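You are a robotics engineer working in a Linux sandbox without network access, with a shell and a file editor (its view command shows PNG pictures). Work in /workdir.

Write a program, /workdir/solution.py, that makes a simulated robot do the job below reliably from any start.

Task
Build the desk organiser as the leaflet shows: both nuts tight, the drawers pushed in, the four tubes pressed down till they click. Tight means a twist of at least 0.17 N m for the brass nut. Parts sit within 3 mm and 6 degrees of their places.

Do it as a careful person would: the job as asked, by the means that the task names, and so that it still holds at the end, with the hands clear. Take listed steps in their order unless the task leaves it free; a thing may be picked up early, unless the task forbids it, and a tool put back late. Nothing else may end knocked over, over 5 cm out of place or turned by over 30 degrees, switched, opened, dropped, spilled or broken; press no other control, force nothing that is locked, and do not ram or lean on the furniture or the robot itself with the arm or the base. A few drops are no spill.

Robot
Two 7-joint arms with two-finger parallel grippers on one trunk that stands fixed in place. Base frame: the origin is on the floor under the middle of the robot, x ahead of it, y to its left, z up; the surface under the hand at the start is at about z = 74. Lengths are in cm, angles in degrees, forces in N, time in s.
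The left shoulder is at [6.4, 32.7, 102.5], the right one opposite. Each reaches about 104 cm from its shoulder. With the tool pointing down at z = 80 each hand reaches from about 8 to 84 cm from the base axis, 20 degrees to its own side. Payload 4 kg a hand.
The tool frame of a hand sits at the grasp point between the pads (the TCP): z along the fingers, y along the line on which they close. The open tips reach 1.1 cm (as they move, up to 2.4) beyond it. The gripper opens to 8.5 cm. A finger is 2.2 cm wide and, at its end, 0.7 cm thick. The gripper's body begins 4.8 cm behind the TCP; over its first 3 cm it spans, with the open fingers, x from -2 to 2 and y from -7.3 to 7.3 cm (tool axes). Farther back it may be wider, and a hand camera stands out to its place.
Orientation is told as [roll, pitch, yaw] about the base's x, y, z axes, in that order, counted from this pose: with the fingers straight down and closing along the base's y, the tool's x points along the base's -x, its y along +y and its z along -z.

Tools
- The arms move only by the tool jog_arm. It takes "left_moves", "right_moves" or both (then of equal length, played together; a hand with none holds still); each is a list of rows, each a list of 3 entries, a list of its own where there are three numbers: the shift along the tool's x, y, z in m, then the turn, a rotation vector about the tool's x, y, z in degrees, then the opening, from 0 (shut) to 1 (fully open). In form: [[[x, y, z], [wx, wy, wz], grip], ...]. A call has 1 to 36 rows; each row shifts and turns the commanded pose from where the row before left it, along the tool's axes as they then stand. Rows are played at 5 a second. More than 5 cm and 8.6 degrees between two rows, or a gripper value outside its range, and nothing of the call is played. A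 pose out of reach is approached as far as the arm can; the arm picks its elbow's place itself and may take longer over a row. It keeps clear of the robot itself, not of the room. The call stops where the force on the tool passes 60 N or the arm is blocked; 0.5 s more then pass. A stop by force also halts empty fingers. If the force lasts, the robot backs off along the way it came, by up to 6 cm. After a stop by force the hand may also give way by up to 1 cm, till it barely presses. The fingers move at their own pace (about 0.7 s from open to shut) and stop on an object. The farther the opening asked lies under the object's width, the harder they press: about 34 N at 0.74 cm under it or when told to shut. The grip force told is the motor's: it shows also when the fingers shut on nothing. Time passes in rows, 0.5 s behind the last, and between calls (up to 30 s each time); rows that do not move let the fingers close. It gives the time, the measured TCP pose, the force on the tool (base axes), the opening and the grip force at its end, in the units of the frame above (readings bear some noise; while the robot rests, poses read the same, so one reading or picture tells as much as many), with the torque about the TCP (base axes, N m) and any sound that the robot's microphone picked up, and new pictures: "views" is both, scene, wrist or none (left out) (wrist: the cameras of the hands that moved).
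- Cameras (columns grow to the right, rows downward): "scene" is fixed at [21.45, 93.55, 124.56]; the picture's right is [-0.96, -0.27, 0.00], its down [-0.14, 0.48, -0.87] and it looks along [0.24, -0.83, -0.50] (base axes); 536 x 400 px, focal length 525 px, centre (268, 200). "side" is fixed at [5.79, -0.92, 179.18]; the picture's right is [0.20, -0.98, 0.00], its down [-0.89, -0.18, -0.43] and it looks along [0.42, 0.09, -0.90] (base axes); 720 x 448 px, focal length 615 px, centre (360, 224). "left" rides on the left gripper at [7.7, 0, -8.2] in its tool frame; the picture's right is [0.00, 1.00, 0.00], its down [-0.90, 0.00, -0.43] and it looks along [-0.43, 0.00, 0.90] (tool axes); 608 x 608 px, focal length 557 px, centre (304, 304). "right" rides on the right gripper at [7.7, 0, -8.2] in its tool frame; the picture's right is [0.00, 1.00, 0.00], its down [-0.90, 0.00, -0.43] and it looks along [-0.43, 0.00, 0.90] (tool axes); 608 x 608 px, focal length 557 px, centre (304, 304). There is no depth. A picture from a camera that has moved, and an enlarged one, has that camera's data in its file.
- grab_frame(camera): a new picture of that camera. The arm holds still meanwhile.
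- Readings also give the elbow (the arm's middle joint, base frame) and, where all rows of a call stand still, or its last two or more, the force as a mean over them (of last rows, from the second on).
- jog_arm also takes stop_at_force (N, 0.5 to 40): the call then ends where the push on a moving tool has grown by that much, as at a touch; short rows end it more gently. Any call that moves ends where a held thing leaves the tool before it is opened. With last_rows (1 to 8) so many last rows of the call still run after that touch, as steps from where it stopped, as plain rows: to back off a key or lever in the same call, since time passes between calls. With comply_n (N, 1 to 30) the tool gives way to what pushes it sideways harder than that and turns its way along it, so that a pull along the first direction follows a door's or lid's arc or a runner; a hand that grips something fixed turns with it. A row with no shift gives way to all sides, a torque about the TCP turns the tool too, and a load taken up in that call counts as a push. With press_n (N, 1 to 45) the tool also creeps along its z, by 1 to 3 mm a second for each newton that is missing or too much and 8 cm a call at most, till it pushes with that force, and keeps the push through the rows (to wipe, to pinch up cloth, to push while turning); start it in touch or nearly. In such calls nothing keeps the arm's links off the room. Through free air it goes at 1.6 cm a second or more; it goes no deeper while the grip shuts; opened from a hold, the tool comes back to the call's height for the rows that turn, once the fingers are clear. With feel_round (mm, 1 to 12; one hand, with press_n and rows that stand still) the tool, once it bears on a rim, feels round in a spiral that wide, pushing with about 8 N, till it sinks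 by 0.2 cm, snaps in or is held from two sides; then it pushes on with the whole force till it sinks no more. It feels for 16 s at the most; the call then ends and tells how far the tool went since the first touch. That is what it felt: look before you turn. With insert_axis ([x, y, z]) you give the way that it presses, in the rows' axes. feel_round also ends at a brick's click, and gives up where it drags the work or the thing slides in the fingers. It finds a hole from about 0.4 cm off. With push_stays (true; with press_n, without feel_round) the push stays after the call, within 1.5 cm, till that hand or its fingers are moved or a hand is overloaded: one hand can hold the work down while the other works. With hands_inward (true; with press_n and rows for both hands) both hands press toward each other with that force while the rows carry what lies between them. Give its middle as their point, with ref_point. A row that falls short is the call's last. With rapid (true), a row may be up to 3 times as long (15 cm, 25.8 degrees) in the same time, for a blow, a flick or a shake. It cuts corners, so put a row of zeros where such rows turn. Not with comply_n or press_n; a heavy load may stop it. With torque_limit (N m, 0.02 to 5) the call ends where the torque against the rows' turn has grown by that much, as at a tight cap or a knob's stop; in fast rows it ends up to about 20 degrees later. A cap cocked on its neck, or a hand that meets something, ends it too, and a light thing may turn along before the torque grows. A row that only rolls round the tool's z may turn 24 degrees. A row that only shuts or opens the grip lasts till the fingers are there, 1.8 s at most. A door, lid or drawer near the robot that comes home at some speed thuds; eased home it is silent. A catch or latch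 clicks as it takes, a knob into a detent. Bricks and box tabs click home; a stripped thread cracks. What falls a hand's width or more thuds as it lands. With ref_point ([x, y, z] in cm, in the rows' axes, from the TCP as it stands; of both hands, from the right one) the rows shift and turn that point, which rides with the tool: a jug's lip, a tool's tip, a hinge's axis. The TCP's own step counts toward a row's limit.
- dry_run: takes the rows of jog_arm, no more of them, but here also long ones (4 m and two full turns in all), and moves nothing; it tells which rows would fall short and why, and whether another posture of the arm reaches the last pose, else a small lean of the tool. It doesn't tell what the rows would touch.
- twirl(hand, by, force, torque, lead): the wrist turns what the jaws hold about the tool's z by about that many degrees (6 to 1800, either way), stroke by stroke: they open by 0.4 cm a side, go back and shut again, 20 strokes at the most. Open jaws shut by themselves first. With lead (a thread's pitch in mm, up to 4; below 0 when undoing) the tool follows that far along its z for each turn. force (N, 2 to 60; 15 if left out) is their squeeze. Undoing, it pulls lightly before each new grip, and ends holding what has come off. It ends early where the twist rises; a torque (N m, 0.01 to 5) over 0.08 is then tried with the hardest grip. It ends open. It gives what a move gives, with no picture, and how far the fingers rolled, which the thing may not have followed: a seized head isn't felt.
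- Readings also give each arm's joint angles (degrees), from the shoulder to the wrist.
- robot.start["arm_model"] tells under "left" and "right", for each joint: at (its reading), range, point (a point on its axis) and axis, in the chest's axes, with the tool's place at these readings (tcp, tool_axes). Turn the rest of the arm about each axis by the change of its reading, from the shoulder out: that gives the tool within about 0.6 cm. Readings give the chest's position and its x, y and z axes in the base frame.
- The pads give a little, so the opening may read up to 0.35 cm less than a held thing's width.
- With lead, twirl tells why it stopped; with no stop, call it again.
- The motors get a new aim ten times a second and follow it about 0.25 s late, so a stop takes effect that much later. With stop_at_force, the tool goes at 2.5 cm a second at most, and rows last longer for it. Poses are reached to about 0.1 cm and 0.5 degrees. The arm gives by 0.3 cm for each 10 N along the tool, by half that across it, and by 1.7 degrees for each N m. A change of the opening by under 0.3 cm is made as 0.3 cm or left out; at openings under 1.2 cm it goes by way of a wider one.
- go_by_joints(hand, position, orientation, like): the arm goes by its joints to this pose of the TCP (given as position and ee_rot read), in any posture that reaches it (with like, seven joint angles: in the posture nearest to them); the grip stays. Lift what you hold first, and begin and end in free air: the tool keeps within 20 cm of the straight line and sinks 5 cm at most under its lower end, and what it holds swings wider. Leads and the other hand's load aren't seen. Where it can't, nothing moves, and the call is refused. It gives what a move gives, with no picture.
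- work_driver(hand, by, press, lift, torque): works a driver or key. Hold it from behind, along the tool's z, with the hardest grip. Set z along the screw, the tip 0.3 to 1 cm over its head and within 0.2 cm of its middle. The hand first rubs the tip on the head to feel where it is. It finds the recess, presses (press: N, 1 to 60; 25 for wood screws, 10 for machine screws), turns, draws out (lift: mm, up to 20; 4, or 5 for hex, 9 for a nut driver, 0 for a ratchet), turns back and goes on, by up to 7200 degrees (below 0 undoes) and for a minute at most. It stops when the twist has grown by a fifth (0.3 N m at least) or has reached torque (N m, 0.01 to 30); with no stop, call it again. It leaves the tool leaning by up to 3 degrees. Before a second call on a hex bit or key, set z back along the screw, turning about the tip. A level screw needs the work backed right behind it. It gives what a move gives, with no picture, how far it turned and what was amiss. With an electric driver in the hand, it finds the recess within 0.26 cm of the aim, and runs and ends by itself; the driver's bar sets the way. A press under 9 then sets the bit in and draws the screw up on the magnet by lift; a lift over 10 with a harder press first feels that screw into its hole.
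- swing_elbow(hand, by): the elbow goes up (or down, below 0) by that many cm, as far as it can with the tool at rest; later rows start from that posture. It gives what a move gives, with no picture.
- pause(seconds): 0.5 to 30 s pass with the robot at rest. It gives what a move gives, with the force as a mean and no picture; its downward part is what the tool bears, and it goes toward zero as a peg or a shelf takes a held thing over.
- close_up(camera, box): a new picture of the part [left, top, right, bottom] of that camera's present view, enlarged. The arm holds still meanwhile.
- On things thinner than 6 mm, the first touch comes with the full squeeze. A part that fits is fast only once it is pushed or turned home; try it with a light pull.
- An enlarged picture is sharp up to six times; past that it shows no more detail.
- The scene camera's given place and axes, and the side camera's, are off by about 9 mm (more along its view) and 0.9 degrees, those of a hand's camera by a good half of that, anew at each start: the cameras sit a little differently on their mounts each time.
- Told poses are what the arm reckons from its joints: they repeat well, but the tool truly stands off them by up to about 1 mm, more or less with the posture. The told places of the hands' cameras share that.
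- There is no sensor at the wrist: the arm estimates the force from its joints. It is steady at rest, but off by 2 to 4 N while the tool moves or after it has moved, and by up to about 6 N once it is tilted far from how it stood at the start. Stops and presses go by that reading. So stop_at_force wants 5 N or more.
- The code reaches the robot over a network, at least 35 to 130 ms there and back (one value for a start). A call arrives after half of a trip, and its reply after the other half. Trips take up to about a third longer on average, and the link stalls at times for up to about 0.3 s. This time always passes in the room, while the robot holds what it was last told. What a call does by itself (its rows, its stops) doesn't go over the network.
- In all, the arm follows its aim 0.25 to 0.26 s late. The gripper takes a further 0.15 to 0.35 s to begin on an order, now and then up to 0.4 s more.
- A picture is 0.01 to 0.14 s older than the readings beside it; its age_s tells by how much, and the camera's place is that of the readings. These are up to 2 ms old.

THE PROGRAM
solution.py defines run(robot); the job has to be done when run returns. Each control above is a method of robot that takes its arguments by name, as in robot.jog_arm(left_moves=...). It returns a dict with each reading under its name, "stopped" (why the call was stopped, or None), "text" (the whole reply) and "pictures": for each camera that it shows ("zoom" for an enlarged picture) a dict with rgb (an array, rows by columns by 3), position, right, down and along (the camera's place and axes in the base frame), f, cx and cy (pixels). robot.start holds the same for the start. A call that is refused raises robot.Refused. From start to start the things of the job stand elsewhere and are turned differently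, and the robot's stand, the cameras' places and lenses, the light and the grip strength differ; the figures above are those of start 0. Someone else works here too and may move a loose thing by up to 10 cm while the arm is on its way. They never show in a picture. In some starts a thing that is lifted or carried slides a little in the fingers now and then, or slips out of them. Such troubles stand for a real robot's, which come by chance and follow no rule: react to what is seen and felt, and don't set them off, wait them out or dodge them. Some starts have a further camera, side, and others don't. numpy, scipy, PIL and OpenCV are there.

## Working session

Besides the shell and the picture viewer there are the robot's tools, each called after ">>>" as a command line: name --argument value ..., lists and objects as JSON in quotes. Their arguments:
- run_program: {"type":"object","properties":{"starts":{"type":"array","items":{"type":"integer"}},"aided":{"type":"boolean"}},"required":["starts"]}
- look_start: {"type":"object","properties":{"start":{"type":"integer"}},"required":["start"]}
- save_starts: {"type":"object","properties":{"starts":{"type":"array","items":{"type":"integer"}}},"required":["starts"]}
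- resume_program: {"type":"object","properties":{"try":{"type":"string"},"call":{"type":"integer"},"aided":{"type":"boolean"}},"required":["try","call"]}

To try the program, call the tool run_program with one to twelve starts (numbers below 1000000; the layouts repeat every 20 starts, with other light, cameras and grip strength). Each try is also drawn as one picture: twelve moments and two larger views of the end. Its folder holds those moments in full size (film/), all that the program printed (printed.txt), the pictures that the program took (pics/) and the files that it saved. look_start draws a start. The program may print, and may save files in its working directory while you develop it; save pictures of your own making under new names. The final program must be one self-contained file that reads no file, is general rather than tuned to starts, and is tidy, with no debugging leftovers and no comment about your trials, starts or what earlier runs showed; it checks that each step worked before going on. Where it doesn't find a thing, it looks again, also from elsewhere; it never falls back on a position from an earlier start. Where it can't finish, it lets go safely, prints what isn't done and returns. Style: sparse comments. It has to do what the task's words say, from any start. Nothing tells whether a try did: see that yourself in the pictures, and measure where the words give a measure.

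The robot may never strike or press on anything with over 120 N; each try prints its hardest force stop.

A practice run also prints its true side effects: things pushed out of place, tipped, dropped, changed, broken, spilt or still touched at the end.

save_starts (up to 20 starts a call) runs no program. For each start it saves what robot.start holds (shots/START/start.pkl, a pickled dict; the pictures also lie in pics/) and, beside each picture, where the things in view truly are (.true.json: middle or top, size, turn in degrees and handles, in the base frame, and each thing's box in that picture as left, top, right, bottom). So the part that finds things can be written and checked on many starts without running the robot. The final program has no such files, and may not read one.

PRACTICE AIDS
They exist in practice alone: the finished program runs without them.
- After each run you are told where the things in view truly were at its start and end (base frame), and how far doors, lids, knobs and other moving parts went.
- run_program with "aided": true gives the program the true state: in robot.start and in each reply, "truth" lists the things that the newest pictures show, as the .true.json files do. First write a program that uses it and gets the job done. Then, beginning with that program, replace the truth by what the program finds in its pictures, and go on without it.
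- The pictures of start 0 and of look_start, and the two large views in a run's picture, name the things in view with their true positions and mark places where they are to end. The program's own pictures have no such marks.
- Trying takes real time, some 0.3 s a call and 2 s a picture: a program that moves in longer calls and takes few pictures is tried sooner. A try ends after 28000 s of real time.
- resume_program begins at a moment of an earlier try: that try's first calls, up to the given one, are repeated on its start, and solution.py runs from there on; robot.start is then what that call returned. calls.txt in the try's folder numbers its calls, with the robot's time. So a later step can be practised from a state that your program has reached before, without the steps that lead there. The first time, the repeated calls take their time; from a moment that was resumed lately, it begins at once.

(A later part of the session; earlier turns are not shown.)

```bash
cd /workdir && cat src/j_builder.py
```

```text
PITCH, NUT_GAP, FREE_TURN, SNUG, TIGHT = 0.08, 0.45, 1770, 0.06, 0.25
DRAWER_OUT = 4.6


class Job:
    def __init__(self, name, kind, x, y, z):
        self.name, self.kind, self.seat = name, kind, flat(x, y, z)
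        self.thing, self.turned = None, 0.0
        self.done = self.doubtful = self.checked = self.clicked = False
        # Where the hand lets go of the part.
        self.first = self.seat.shifted({"drawer": -DRAWER_OUT * X, "nut": 0.35 * Z}.get(kind, 0))


def leaflet_jobs():
    return ([Job(f"{side} wall", "wall", 0, y, FLOOR_TOP) for side, y in (("right", -10), ("middle", 0), ("left", 10))]
            + [Job("deck", "deck", 0, 0, FLOOR_TOP + WALL_HEIGHT)]
            + [Job(f"{side} nut", "nut", *rod, DECK_TOP) for side, rod in zip(("left", "right"), RODS)]
            + [Job(f"{side} drawer", "drawer", -0.5, y, FLOOR_TOP) for side, y in (("left", 5), ("right", -5))]
            + [Job(f"{colour} tube", colour, *hole, DECK_TOP) for colour, hole in TUBE_HOLES.items()]
            + [Job(f"{side} cheek", "cheek", 0, y, DECK_TOP) for side, y in (("inner", -2.8), ("outer", -5.6))]
            + [Job("divider", "divider", 0, -8.2, DECK_TOP), Job("reel", "reel", 0, -4.2, DECK_TOP + 3.1)])


def rolls(tool):
    return [tool @ Pose(R=turn(Z, a)) for a in (85, 0, -85, 0)]


class Builder(Handler):
    def __init__(self, robot):
        super().__init__(robot)
        self.jobs = leaflet_jobs()

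    def build(self):
        self.persist("survey", self.survey)
        self.assemble()

    def assemble(self):
        for _ in range(3):
            for job in self.jobs:
                if not job.done:
                    self.install(job)
            self.persist("last look", self.review)
            if all(job.done for job in self.jobs):
                break

    def install(self, job):
        def step():
            try:
                if not job.thing:
                    self.build_in(*self.fetch(job), job)
                if not job.checked:
                    self.check(job, self.look_at(self.looker(job.thing.middle), job.thing.middle, 28, 0, -5))
                self.finish(job)
                job.done = True
            finally:
                job.doubtful = True

        self.persist(job.name, step)

    def persist(self, name, step):
        trouble = None
        for _ in range(7):
            try:
                if trouble:
                    self.recover(trouble)
                return step()
            except (Trouble, self.robot.Refused) as error:
                print(f"{name}: {error}")
                trouble = error
        raise Trouble(f"{name}: given up")

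    def leave(self):
        """Sets down what is still held and takes the hands clear."""
        def clear():
            for hand in self.hands:
                if hand.load:
                    self.put_away(hand)
            for hand in self.hands:
                self.park(hand)

        self.persist("clearing the hands", clear)

    def recover(self, trouble):
        """Backs the hands off and brings the world up to date."""
        lost = []
        for hand in self.hands:
            try:
                hand.call("pause", seconds=0.5)
            except Dropped:
                lost.append((hand.load.kind, hand.pose.p))
                hand.load = None
        for hand in sorted(self.hands, key=lambda h: bool(h.load)):
            if hand.aim.p[2] < 97:
                hand.move(hand.aim.up(3) if hand.load else hand.aim.along(-HOVER))
        if isinstance(trouble, Lost):
            self.find_base()
        for kind, spot in lost:
            self.seek(kind, spot)

    def goal(self, job):
        return self.floor.pose @ (job.first if job.kind == "drawer" else job.seat)

    def path_of(self, job, place):
        """The poses that the tool passes while it builds the part in."""
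        if job.kind == "drawer":
            start = place.tool.shifted(-6 * place.pose.R[:, 0])
            return [start.up(3), start, place.tool, place.hover]
        return [place.tool.up(HOVER), place.tool, *(rolls(place.tool) if job.kind == "nut" else ()), place.hover]

    def fetch(self, job):
        """Gets a part for the job into a hand, in a grasp that it can be built in with."""
        for hand in self.hands:
            if hand.load:
                for place in self.planner.stances(job.kind, [self.goal(job)], hand, hand.grasp, []):
                    return hand, place
        for _ in range(4):
            loose = [t for t in self.world.all(job.kind) if not t.seat] or [self.seek(job.kind)]
            thing = min(loose, key=lambda t: norm(t.middle - self.floor.pose.p) + t.pose.tilt)
            picks = self.planner.picks(thing)
            for pick, place in self.planner.direct(thing, picks, [self.goal(job)])[:8]:
                later = [pick.tool, pick.tool.up(HOVER), *self.path_of(job, place)]
                if pick.hand.can_go(pick.hover, later, 92):
                    self.pick(thing, pick, later)
                    return pick.hand, place
            if job.kind not in ("nut", "reel", "drawer", "deck"):
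                return self.hand_over(job, thing, picks)
            self.relay(thing, picks)
        raise Trouble(f"no way to hold the {job.name} was found")

    def hand_over(self, job, thing, picks):
        spot = vec(np.clip(self.spare[0], 40, 50), np.clip(self.spare[1], -6, 6), self.world.table + 17)
        for pick in sorted(picks, key=lambda s: s.cost)[:6]:
            for give, take in itertools.islice(self.planner.meetings(job.kind, pick, spot), 8):
                for place in self.planner.stances(job.kind, [self.goal(job)], take.hand, take.grasp, [thing], 2):
                    first, second = [pick.tool, pick.tool.up(HOVER), give.tool, give.hover], [take.tool, *self.path_of(job, place)]
                    if pick.hand.can_go(pick.hover, first, 92) and take.hand.can_go(take.hover, second, 92):
                        self.pick(thing, pick, first)
                        self.pass_on(give, take, second)
                        return take.hand, place
        raise Trouble(f"no way to hold the {job.name} was found")

    def aim(self, hand, job, view, doubt=0.0):
        """Finds the organiser and the held part in a picture; gives the tool's pose with the part at its place."""
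        job.doubtful |= self.feel_hold(hand, view, doubt)
        self.fix_base(view)
        return self.tool_for(job, hand, hand.pose @ hand.held)

    def tool_for(self, job, hand, near):
        return min((self.goal(job) @ k for k in likenesses(job.kind)), key=lambda p: p.gap(near)[1]) @ hand.held.inv

    def build_in(self, hand, place, job):
        if job.kind == "drawer":
            return self.slide_in(hand, place, job)
        entry = {"deck": 1.8, "nut": 0.9, "reel": 1.7}.get(job.kind, 0.8)
        force, rest = {"nut": (6, 0.68), "reel": (6, 0.25)}.get(job.kind, (14, 0.25))
        # From here the part does not hide the places that it goes into.
        over = {"deck": vec(4, 0, 6), "wall": vec(0, -2 if job.seat.p[1] > 5 else 2, 3.2)}.get(job.kind, (entry + 2) * Z)
        self.go(hand, self.tool_for(job, hand, place.pose).shifted(self.floor.pose.R @ over), self.path_of(job, place)[1:])
        goal = self.aim(hand, job, hand.look())
        hand.move(goal.up(over[2]), goal.up(entry + 1.2))
        if job.doubtful and job.kind != "nut":
            self.look_at_hold(hand, self.goal(job).p + 2 * Z)
            goal = self.tool_for(job, hand, hand.pose @ hand.held)
        hand.settle(goal.up(entry + 0.4))
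        clicks = hand.clicks
        for push in (lambda: hand.touch(goal.up(-0.3), force), lambda: hand.touch(goal.up(-0.5), force + 3),
                     lambda: hand.feel_in(force, 3)):
            push()
            if hand.pose.p[2] - goal.p[2] < rest or hand.clicks > clicks:
                break
        else:
            raise Trouble(f"the {job.kind} does not go into its place")
        if job.kind in TUBE_LENGTHS:
            if hand.clicks == clicks:
                hand.touch(hand.aim.up(-1.5), 30, 0.15)
            job.clicked = hand.clicks > clicks
        self.enter(job, hand)
        if job.kind == "nut":
            self.twirl(hand, job, 360, SNUG)
        else:
            self.let_go(hand)
        self.check(job, hand.look())

    def enter(self, job, hand):
        """Counts the held part as built in."""
        job.thing, job.turned, job.checked = self.put_off(hand), 0.0, False
        job.thing.seat = job.first
        self.move_base(self.floor.pose)

    def slide_in(self, hand, place, job):
        """Enters the drawer under the other hand's camera; the organiser is too light to stop a wrong push."""
        def out(by, rise=0.14):
            return goal.shifted(self.floor.pose.R @ vec(-by, 0, rise))

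        goal = self.tool_for(job, hand, place.pose)
        self.go(hand, out(6.5, 5), self.path_of(job, place)[1:])
        watcher = self.watch(hand, self.goal(job) @ vec(-2, 0, 3), 45)
        goal = self.aim(hand, job, watcher.look(), 0.1)
        hand.move(out(6.5, 5), out(5.6, 0.6))
        for _ in range(2):
            goal = self.aim(hand, job, watcher.look(), 0.1)
            hand.settle(out(5.4))
        base = self.floor.pose
        try:
            for by in (3.4, 0):
                hand.touch(out(by), 8, 0.3)
                self.fix_base(watcher.look())
                if norm(hand.pose.p - out(by).p) > 0.5 or norm(self.floor.pose @ job.seat.p - base @ job.seat.p) > 0.3:
                    raise Trouble("the drawer does not go into its bay")
        except Trouble:
            hand.move(out(6.5))
            raise
        self.enter(job, hand)
        self.let_go(hand)
        self.check(job, watcher.look())

    def measure(self, job, thing, view, slack=2.0):
        """The part's fit in the picture, and its pose counted from its place."""
        others = [(t.shape, t.pose, -0.025) for t in self.world.things if t.seat and t is not thing] + self.in_the_way()
        fit = self.world.fit(job.kind, thing.pose, [view], [t for t in self.world.things if t.seat] + [thing], others, slack=slack)
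        off = min(((self.floor.pose @ job.seat).inv @ fit.pose @ k for k in likenesses(job.kind)), key=lambda p: Pose().gap(p)[1])
        return fit, off

    def check(self, job, view):
        """Looks whether the part that was let go sits at its place."""
        self.fix_base(view)
        fit, off = self.measure(job, job.thing, view)
        miss = norm(off.p + job.seat.p - job.first.p)
        job.checked = job.clicked or (fit.support > 0.55 and miss < {"nut": 0.45, "drawer": 0.5}.get(job.kind, 0.25) and off.tilt < 4)
        if not job.checked:
            job.thing.seat, job.thing.pose, job.thing = None, fit.pose, None
            raise Trouble(f"the {job.kind} does not sit at its place")

    def finish(self, job):
        if job.kind == "drawer":
            self.push_home(job)
        elif job.kind in TUBE_LENGTHS and not job.clicked:
            self.press_down(job)
        elif job.kind == "nut":
            # A nut that bears on the deck alone levers its other end up, so both stop short of it at first.
            while job.turned < FREE_TURN:
                self.screw(job, min(720, FREE_TURN + 6 - job.turned), SNUG)
            other = next(j for j in self.jobs if j.kind == "nut" and j is not job)
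            if other.thing:
                for nut, torque in ((job, SNUG), (other, TIGHT), (job, TIGHT), (other, TIGHT)):
                    if not any(self.screw(nut, 640, torque) for _ in range(4)):
                        raise Trouble(f"the {nut.name} does not get tight")

    def twirl(self, hand, job, by, torque):
        """Screws a nut on; tells whether the twist rose to the torque."""
        text = hand.call("twirl", by=by, force=20, torque=torque, lead=10 * PITCH)["text"]
        rolled = re.search(r"fingers rolled: (-?[\d.]+)", text)
        job.turned += float(rolled.group(1)) if rolled else by
        hand.opening = hand.width if hand.width > 3 else 0.0
        hand.set_opening(grasps("nut")[0].opening)
        hand.move(hand.aim.along(-3.5))
        if "nothing" in text:
            raise Trouble("the fingers lost the nut")
        return "rose to the torque" in text

    def come_to(self, job, grasp, then):
        """Brings a hand over a part that is built in."""
        options = [s for hand in self.hands for s in self.planner.stances(job.kind, [job.thing.pose], hand, grasp, [job.thing], 5)]
        for stance in sorted(options, key=lambda s: s.cost + s.hand.aim.gap(s.tool)[0] / 30):
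            later = [stance.tool, *then(stance.tool)]
            if stance.hand.can_go(stance.hover, later, 92):
                stance.hand.set_opening(grasp.opening)
                self.go(stance.hand, stance.tool.along(-3.5), later)
                return stance
        raise Trouble(f"no hand reaches the {job.name}")

    def press_down(self, job):
        """Presses on a tube's rim with the fingertips."""
        grasp = Grasp((0, 0, TUBE_LENGTHS[job.kind] + 0.5), Y, -Z, 0, 1.7, 0)
        stance = self.come_to(job, grasp, lambda tool: [tool.up(-2)])
        hand, clicks = stance.hand, stance.hand.clicks
        self.fix_base(hand.look())
        tool = Pose(job.thing.pose @ grasp.tool.p, stance.tool.R)
        hand.move(tool)
        hand.touch(tool.up(-2), 35, 0.15)
        hand.move(tool.up(3))
        job.clicked = hand.clicks > clicks
        if not job.clicked:
            raise Trouble("no click was heard")

    def screw(self, job, by, torque):
        """Turns a nut that is on its rod."""
        grasp, nut = grasps("nut")[0], job.thing
        nut.seat = job.seat.up(max(NUT_GAP - PITCH * job.turned / 360, 0))
        self.move_base(self.floor.pose)
        stance = self.come_to(job, grasp, rolls)
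        hand = stance.hand
        view = hand.look()
        self.fix_base(view)
        fit, off = self.measure(job, nut, view)
        if fit.support < 0.55 or norm(off.p[:2]) > 0.3:
            self.world.things.remove(nut)
            job.thing = None
            raise Trouble("the nut is not on its rod")
        if off.p[2] - (nut.seat.p - job.seat.p)[2] > 0.22:
            job.turned -= 360
        tool = Pose(nut.pose @ grasp.tool.p, stance.tool.R)
        hand.settle(tool.along(-1.6))
        hand.touch(tool, 8, 0.4)
        if hand.pose.gap(tool)[0] > 0.3:
            raise Trouble("the fingers met something on their way to the nut")
        return self.twirl(hand, job, by, torque) and off.p[2] < 0.35

    def push_home(self, job):
        """Pushes the drawer in by its knob with the fingertips."""
        drawer = job.thing

        def pushing(out, pitch):
            R = tool_pose(KNOB, self.floor.pose.yaw, pitch).R
            return Pose(self.floor.pose @ job.seat @ (KNOB - vec(out, 0, 0.25)) - R @ vec(-1.1, 0, tip_reach(0)), R)

        def cost(option):
            hand, pitch = option
            room = self.world.room(gripper(0), pushing(0, pitch), [drawer])
            return hand.strain(pushing(0, pitch)) + hand.aim.gap(pushing(0, pitch))[0] / 15 + 10 * max(0.6 - room, 0)

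        hand, pitch = min(itertools.product(self.hands, (-4, -15, -30)), key=cost)
        hand.set_opening(0)
        out = job.seat.p[0] - drawer.seat.p[0]
        self.go(hand, pushing(out + 1.5, pitch), [pushing(0, pitch)])
        for beyond in (0.15, 0.3):
            hand.touch(pushing(-beyond, pitch), 8, 0.25)
            hand.move(pushing(2, pitch), pushing(4, pitch).up(14))
            view = hand.look()
            drawer.seat = job.seat
            self.move_base(self.floor.pose)
            self.fix_base(view)
            fit, off = self.measure(job, drawer, view, 0.1)
            if fit.support > 0.55 and norm(off.p[1:]) < 0.3 and off.p[0] > -0.15:
                return
            hand.move(pushing(2, pitch))
        raise Trouble("the drawer does not go in")

    def review(self):
        """Looks whether the parts that only rest in the organiser are still at their places."""
        middle = self.floor.pose @ vec(-2, -2, 6)
        hand, amiss = self.looker(middle), [job for job in self.jobs if job.kind in ("drawer", "cheek", "divider", "reel")]
        for yaw in (0, 25, -25):
            view = self.look_at(hand, middle, 35, yaw)
            self.fix_base(view)
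            for job in list(amiss):
                fit, off = self.measure(job, job.thing, view, 0.3)
                if fit.count < 20 or (fit.support > 0.5 and norm(off.p) < 0.3):
                    amiss.remove(job)
            if not amiss:
                return
        for job in amiss:
            print(f"{job.name}: no longer at its place")
            job.done = False
            if job.kind == "drawer":
                job.thing.seat = job.first
            else:
                self.world.things.remove(job.thing)
                job.thing = None


def run(robot):
    builder = Builder(robot)
    for step in (builder.build, builder.leave):
        try:
            step()
        except Trouble as error:
            print(error)
    left = [job.name for job in builder.jobs if not job.done]
    print("Not done: " + ", ".join(left) if left else "The organiser is built.")
```

```bash
cd /workdir && cat src/a_math.py src/b_arm.py src/c_hand.py
```

```text
"""Builds the desk organiser from its leaflet with two arms and their hand cameras."""
import functools
import itertools
import re

import cv2
import numpy as np
from scipy.optimize import least_squares
from scipy.spatial.transform import Rotation

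X, Y, Z = np.eye(3)
DOWN = np.diag([-1.0, 1.0, -1.0])


class Trouble(Exception):
    """A step did not work."""


class Dropped(Trouble):
    """A part has left the fingers."""


class Lost(Trouble):
    """The organiser has moved."""


def vec(*values):
    return np.array(values, float)


def norm(v):
    return float(np.linalg.norm(v))


def unit(v):
    return v / (np.linalg.norm(v, axis=-1, keepdims=True) + 1e-12)


def turn(axis, degrees=1.0):
    return cv2.Rodrigues(np.radians(degrees) * np.asarray(axis, float))[0]


def turn_of(R):
    return Rotation.from_matrix(R).as_rotvec(degrees=True)


def wrap(degrees, period=360.0):
    return (degrees + period / 2) % period - period / 2


def heading(v):
    return float(np.degrees(np.arctan2(v[1], v[0])))


def angle(a, b):
    return float(np.degrees(np.arccos(np.clip(unit(a) @ unit(b), -1, 1))))


def aligning(a, b):
    """The least turn that takes direction a to direction b."""
    return turn(unit(np.cross(a, b)), angle(a, b))


class Pose:
    """A rigid frame: place p (cm) and axes R."""

    def __init__(self, p=(0, 0, 0), R=None):
        self.p = np.array(p, float)
        self.R = np.eye(3) if R is None else np.array(R, float)

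    def __matmul__(self, other):
        if isinstance(other, Pose):
            return Pose(self.R @ other.p + self.p, self.R @ other.R)
        return np.asarray(other, float) @ self.R.T + self.p

    @property
    def inv(self):
        return Pose(-self.R.T @ self.p, self.R.T)

    @property
    def yaw(self):
        return heading(self.R[:, 0])

    @property
    def tilt(self):
        return angle(self.R[:, 2], Z)

    def shifted(self, by):
        return Pose(self.p + by, self.R)

    def up(self, by):
        return self.shifted(by * Z)

    def at_height(self, z):
        return self.up(z - self.p[2])

    def along(self, by):
        return self.shifted(by * self.R[:, 2])

    def nudged(self, d):
        """Shifted (cm) and turned (degrees) along its own axes."""
        return self @ Pose(d[:3], turn(d[3:]))

    def offset(self, other):
        d = self.inv @ other
        return np.r_[d.p, turn_of(d.R)]

    def gap(self, other):
        d = self.offset(other)
        return norm(d[:3]), norm(d[3:])


def flat(x, y, z, yaw=0.0):
    return Pose((x, y, z), turn(Z, yaw))


def tool_pose(p, yaw=0.0, pitch=0.0):
    return Pose(p, turn(Z, yaw) @ turn(Y, pitch) @ DOWN)


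def between(a, b, laps=0, step=4.5, degrees=8.0):
    """Even steps from a to b; laps adds whole turns about the vertical."""
    quat = Rotation.from_matrix(b.R @ a.R.T).as_quat()
    spin = wrap(2 * np.degrees(np.arctan2(quat[2], quat[3]))) + 360 * laps
    lean = turn_of(turn(Z, -spin) @ b.R @ a.R.T)
    n = int(np.ceil(max(norm(b.p - a.p) / step, np.hypot(spin, norm(lean)) / degrees, 1e-6)))
    return [Pose(a.p + t * (b.p - a.p), turn(Z, t * spin) @ turn(lean, t) @ a.R)
            for t in np.arange(1, n + 1) / n]


def through(poses, **limits):
    return [p for a, b in zip(poses, poses[1:]) for p in between(a, b, **limits)]


ELBOW_FLOOR, WRIST = 100.0, 31.0


class Arm:
    """Kinematics of one arm, from the model that the robot gives."""

    def __init__(self, model, chest):
        self.zero = np.array(model["at"], float)
        self.low, self.high = np.array(model["range"], float).T
        self.points = chest @ np.array(model["point"], float)
        self.axes = unit(np.array(model["axis"], float) @ chest.R.T)
        self.tool = chest @ Pose(model["tcp"], Rotation.from_matrix(np.array(model["tool_axes"]).T).as_matrix())
        self.shoulder = self.points[1]

    def stretch(self, tool):
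        """From the shoulder to the wrist."""
        return tool.along(-WRIST).p - self.shoulder

    def forward(self, q):
        R, t = np.eye(3), np.zeros(3)
        points, axes = np.empty((7, 3)), np.empty((7, 3))
        for i, (point, axis, d) in enumerate(zip(self.points, self.axes, q - self.zero)):
            points[i], axes[i] = R @ point + t, R @ axis
            R = R @ turn(axis, d)
            t = points[i] - R @ point
        return Pose(R @ self.tool.p + t, R @ self.tool.R), points, axes

    def margin(self, q):
        room = np.minimum(q - self.low, self.high - q)
        return float(min(room.min(), room[3] if q[3] > 70 else room[3] - 14))

    def solve(self, q, goal, rounds=8, relax=2.0):
        """Joint angles near q that reach the goal, drifting off the limits; None if there are none."""
        q = np.array(q, float)
        for k in range(rounds):
            pose, points, axes = self.forward(q)
            error = np.r_[(goal.p - pose.p) / 30, cv2.Rodrigues(goal.R @ pose.R.T)[0].ravel()]
            size = norm(error)
            if size < 2e-3 and k:
                return q
            J = np.vstack([np.cross(axes, pose.p - points).T / 30, axes.T])
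            push = (np.exp((self.low - q) / 15) - np.exp((q - self.high) / 15)) * 4
            push[1] -= np.sign(q[1]) * np.clip((abs(q[1]) - 55) / 60, 0, 1)
            push = np.radians(np.clip(push, -1, 1) * relax) * (k < rounds - 4 and (k == 0 or size > 0.02))
            free = np.ones(7)
            for _ in range(3):
                A = J * free
                inverse = A.T @ np.linalg.inv(A @ A.T + 1e-4 * np.eye(6))
                dq = np.degrees(push * free + inverse @ (error * min(1, 0.5 / (size + 1e-9)) - A @ push))
                stuck = ((q <= self.low) & (dq < 0)) | ((q >= self.high) & (dq > 0))
                if not stuck.any():
                    break
                free[stuck] = 0
            q = np.clip(q + dq * min(1, 30 / (abs(dq).max() + 1e-9)), self.low, self.high)
        return None

    def follow(self, q, poses):
        """The end posture and the least room to a joint limit along the poses; room is negative if they can't be followed."""
        room = 90.0
        for pose in poses:
            nxt = self.solve(q, pose)
            if nxt is None or abs(nxt - q).max() > 35 or self.forward(nxt)[1][3][2] < ELBOW_FLOOR:
                return q, -1.0
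            q = nxt
            room = min(room, self.margin(q))
        return q, room

    def postures(self, goal):
        """Different joint solutions for a pose, with the elbow up."""
        bearing = np.sign(self.axes[0][2]) * heading(self.stretch(goal))
        found = []
        for swing, flip, wrist, roll in itertools.product((0, -55, 55), (1, -1), (1, -1), (-90, 90)):
            q = vec(bearing - swing * 0.6, 35, swing, 85, -swing * 0.4, 75, roll)
            if flip < 0:
                q[:3] = q[0] + 180, -q[1], q[2] + 180
            if wrist < 0:
                q[4:6] = q[4] + 180, -q[5]
            q = self.solve(np.clip(wrap(q), self.low + 3, self.high - 3), goal, rounds=30, relax=4.0)
            if q is not None and all(abs(q - other).max() > 20 for other in found):
                found.append(q)
        return [q for q in found if self.forward(q)[1][3][2] > ELBOW_FLOOR + 8]


FULL_OPENING = 8.5
CAMERA = Pose((7.7, 0, -8.2), turn(Y, -25.4) @ turn(Z, 90))


def view_pose(target, distance, yaw=0.0, pitch=0.0):
    """The tool pose from which the hand's camera looks at the target."""
    R = tool_pose((0, 0, 0), yaw, pitch).R
    return Pose(target - R @ (distance * CAMERA.R[:, 2] + CAMERA.p), R)


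class Hand:
    """One arm with its gripper and camera; keeps the commanded pose, since the rows are steps from it."""

    def __init__(self, robot, side):
        self.robot, self.side = robot, side
        self.sign = 1 if side == "left" else -1
        start = robot.start
        self.arm = Arm(start["arm_model"][side], Pose(start["chest position"], np.array(start["chest axes"]).T))
        self.load, self.held, self.grasp = None, None, None
        self.mount, self.white, self.clicks = CAMERA, None, 0
        self.read(start)
        self.aim, self.opening = self.pose, self.width

    def read(self, reply):
        def get(key):
            return np.array(reply[f"{self.side}_{key}"], float)

        self.clicks += bool(re.search("heard:.*(snap|click)", reply.get("text", "")))
        self.pose = Pose(get("position"), Rotation.from_euler("xyz", get("ee_rot"), degrees=True).as_matrix() @ DOWN)
        self.q, self.force = get("joint angles"), get("force")
        self.width, self.finger_force = float(get("width")), float(get("finger_force"))
        if self.load and self.width < min(self.grasp.width, 2.0) / 2:
            self.aim = self.pose
            raise Dropped(f"the {self.load.kind} slipped out of the fingers")
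        return reply

    def look(self):
        picture = self.robot.grab_frame(camera=self.side)["pictures"][self.side]
        return View(picture, self.pose.p, self.mount, self.width, self.white)

    def call(self, control, **arguments):
        """A control that moves the hand by itself."""
        reply = self.read(getattr(self.robot, control)(hand=self.side, **arguments))
        self.aim = self.pose
        return reply

    def rows(self, poses):
        grip = float(np.clip(self.opening / FULL_OPENING, 0, 1))
        steps = [a.offset(b) for a, b in zip([self.aim] + poses, poses)]
        return [[(d[:3] / 100).tolist(), d[3:].tolist(), grip] for d in steps]

    def play(self, poses, **options):
        """Plays the poses as rows; tells whether they ran without a stop."""
        for i in range(0, len(poses), 36):
            part = poses[i:i + 36]
            reply = self.read(self.robot.jog_arm(**{self.side + "_moves": self.rows(part)}, **options))
            if reply["stopped"] or "press_n" in options or (i + 36 < len(poses) and self.pose.gap(part[-1])[0] > 2.0):
                self.aim = self.pose
                return False
            self.aim = part[-1]
        return True

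    def travel(self, poses):
        """Plays poses through free air and makes sure of the last."""
        for _ in range(2):
            ran = self.play(poses)
            shift, twist = self.pose.gap(poses[-1])
            if shift > 0.18 or twist > 0.8:
                self.aim = self.pose
            if not ran or (shift < 0.35 and twist < 1.5):
                break
            poses = between(self.aim, poses[-1], step=2) + poses[-1:]
        if not ran or shift > 1.0 or twist > 3.0:
            raise Trouble(f"the {self.side} hand was stopped on its way")

    def move(self, *goals, step=3.0):
        self.travel(through([self.aim, *goals], step=step))

    def touch(self, goal, force, step=0.2):
        """Moves toward the goal till it meets that force, and lets up where it has not got there."""
        if self.play(between(self.aim, goal, step=step), stop_at_force=force) and norm(self.pose.p - goal.p) > 0.4:
            self.play(between(goal, Pose(self.pose.p, goal.R)))

    def feel_in(self, force, radius):
        """Feels round on a rim for the way down."""
        self.play([self.aim] * 8, press_n=force, feel_round=radius, insert_axis=(-self.aim.R[2]).tolist())

    def settle(self, goal, shift=0.06, twist=0.3):
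        """In free air: corrects what is left between the measured pose and the goal."""
        for _ in range(3):
            d = self.pose.gap(goal)
            if d[0] < shift and d[1] < twist:
                break
            self.aim = self.pose
            self.play(between(self.aim, goal.up(0.4).nudged([0, 0, 0, 0, 0, 1.2])) + [goal, goal])
        d = self.pose.gap(goal)
        self.aim = goal if d[0] < 0.2 and d[1] < 0.7 else self.pose

    def set_opening(self, opening):
        if abs(opening - self.opening) > 0.05:
            self.opening = opening
            self.play([self.aim])

    def strain(self, tool):
        """How awkward a tool pose is for this arm; infinite where it is out of reach."""
        stretch, tilt = norm(self.arm.stretch(tool)), angle(tool.R[:, 2], -Z)
        if not 27 < stretch < 72.6 or tilt > 63:
            return np.inf
        return ((tilt / 30) ** 2 + 0.45 * (1 + tool.R[0, 0]) + (max(stretch - 67, 0) / 4) ** 2
                + (max(36 - stretch, 0) / 6) ** 2 + 0.01 * max(-self.sign * tool.p[1], 0))

    def within_reach(self, tool, pivot):
        """The pose, leaned about the pivot till the arm reaches it."""
        for _ in range(12):
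            stretch = self.arm.stretch(tool)
            if norm(stretch) < 69:
                break
            R = turn(unit(np.cross(stretch, Z)), 4)
            tool = Pose(pivot + R @ (tool.p - pivot), R @ tool.R)
        return tool

    def reaches(self, poses):
        few = poses[::-1][::len(poses) // 34 + 1][::-1]
        try:
            return "fall short" not in self.robot.dry_run(**{self.side + "_moves": self.rows(few)})["text"]
        except self.robot.Refused:
            return True

    @staticmethod
    def routes(start, goal, safe):
        lift, over = (p.at_height(max(p.p[2], safe)) for p in (start, goal))
        for laps in (0, 1, -1):
            across = between(lift, over, laps)
            if laps == 0 or len(across) <= 42:
                yield between(start, lift) + across + between(over, goal, step=2.5)

    def station(self, R):
        """A pose in free air on the arm's own side."""
        return Pose(vec(40, 26 * self.sign, 108) + 12 * R[:, 2] * (1, 1, 0), R)

    def postures_for(self, goal, then, safe):
        """Postures at the station from which the goal and the poses after it can be reached, best first."""
        station = self.station(goal.R)
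        path = through([station, goal.at_height(max(goal.p[2], safe)), goal, *then], step=7, degrees=12)
        outward = self.sign * unit(np.cross(Z, self.arm.stretch(station)))
        scored = []
        for q in self.arm.postures(station):
            swing = outward @ (self.arm.forward(q)[1][3] - self.arm.shoulder)
            room = min(self.arm.follow(q, path)[1], self.arm.margin(q)) if swing > -5 else -1
            if room >= 0:
                scored.append((min(room, 30) - 0.4 * abs(swing - 12) - 0.02 * abs(q - self.q).max(), room, q))
        return [s[1:] for s in sorted(scored, key=lambda s: -s[0])]

    def can_go(self, goal, then, safe):
        later = through([goal, *then], step=7, degrees=12)
        return (any(self.arm.follow(self.q, route + later)[1] >= 0 for route in self.routes(self.aim, goal, safe))
                or bool(self.postures_for(goal, then, safe)))

    def go(self, goal, then=(), safe=100.0):
        """Travels to the goal over the work, in a posture that also reaches the poses after it."""
        later = through([goal, *then], step=7, degrees=12)

        def direct(need):
            for route in self.routes(self.aim, goal, safe):
                if self.arm.follow(self.q, route + later)[1] >= need and self.reaches(route + later):
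                    return route

        route, postures = direct(0 if self.load else 5), None
        for need in (5, 0):
            if not route and not need:
                route = direct(0)
            if not route and postures is None:
                postures = self.postures_for(goal, then, safe)
            for q in [q for room, q in postures if (room >= 5) == bool(need)][:3] if not route else ():
                if not route and self.change_posture(self.station(goal.R), q):
                    route = direct(0)
        if not route:
            raise Trouble(f"the {self.side} hand does not reach {np.round(goal.p)}")
        self.travel(route + [goal])

    def change_posture(self, goal, q):
        lift = self.aim.at_height(max(self.aim.p[2], 100.0))
        self.move(lift, self.station(lift.R))
        rpy = Rotation.from_matrix(goal.R @ DOWN).as_euler("xyz", degrees=True)
        try:
            self.call("go_by_joints", position=goal.p.tolist(), orientation=rpy.tolist(), like=q.tolist())
        except self.robot.Refused:
            return False
        return self.pose.gap(goal)[0] < 2
```

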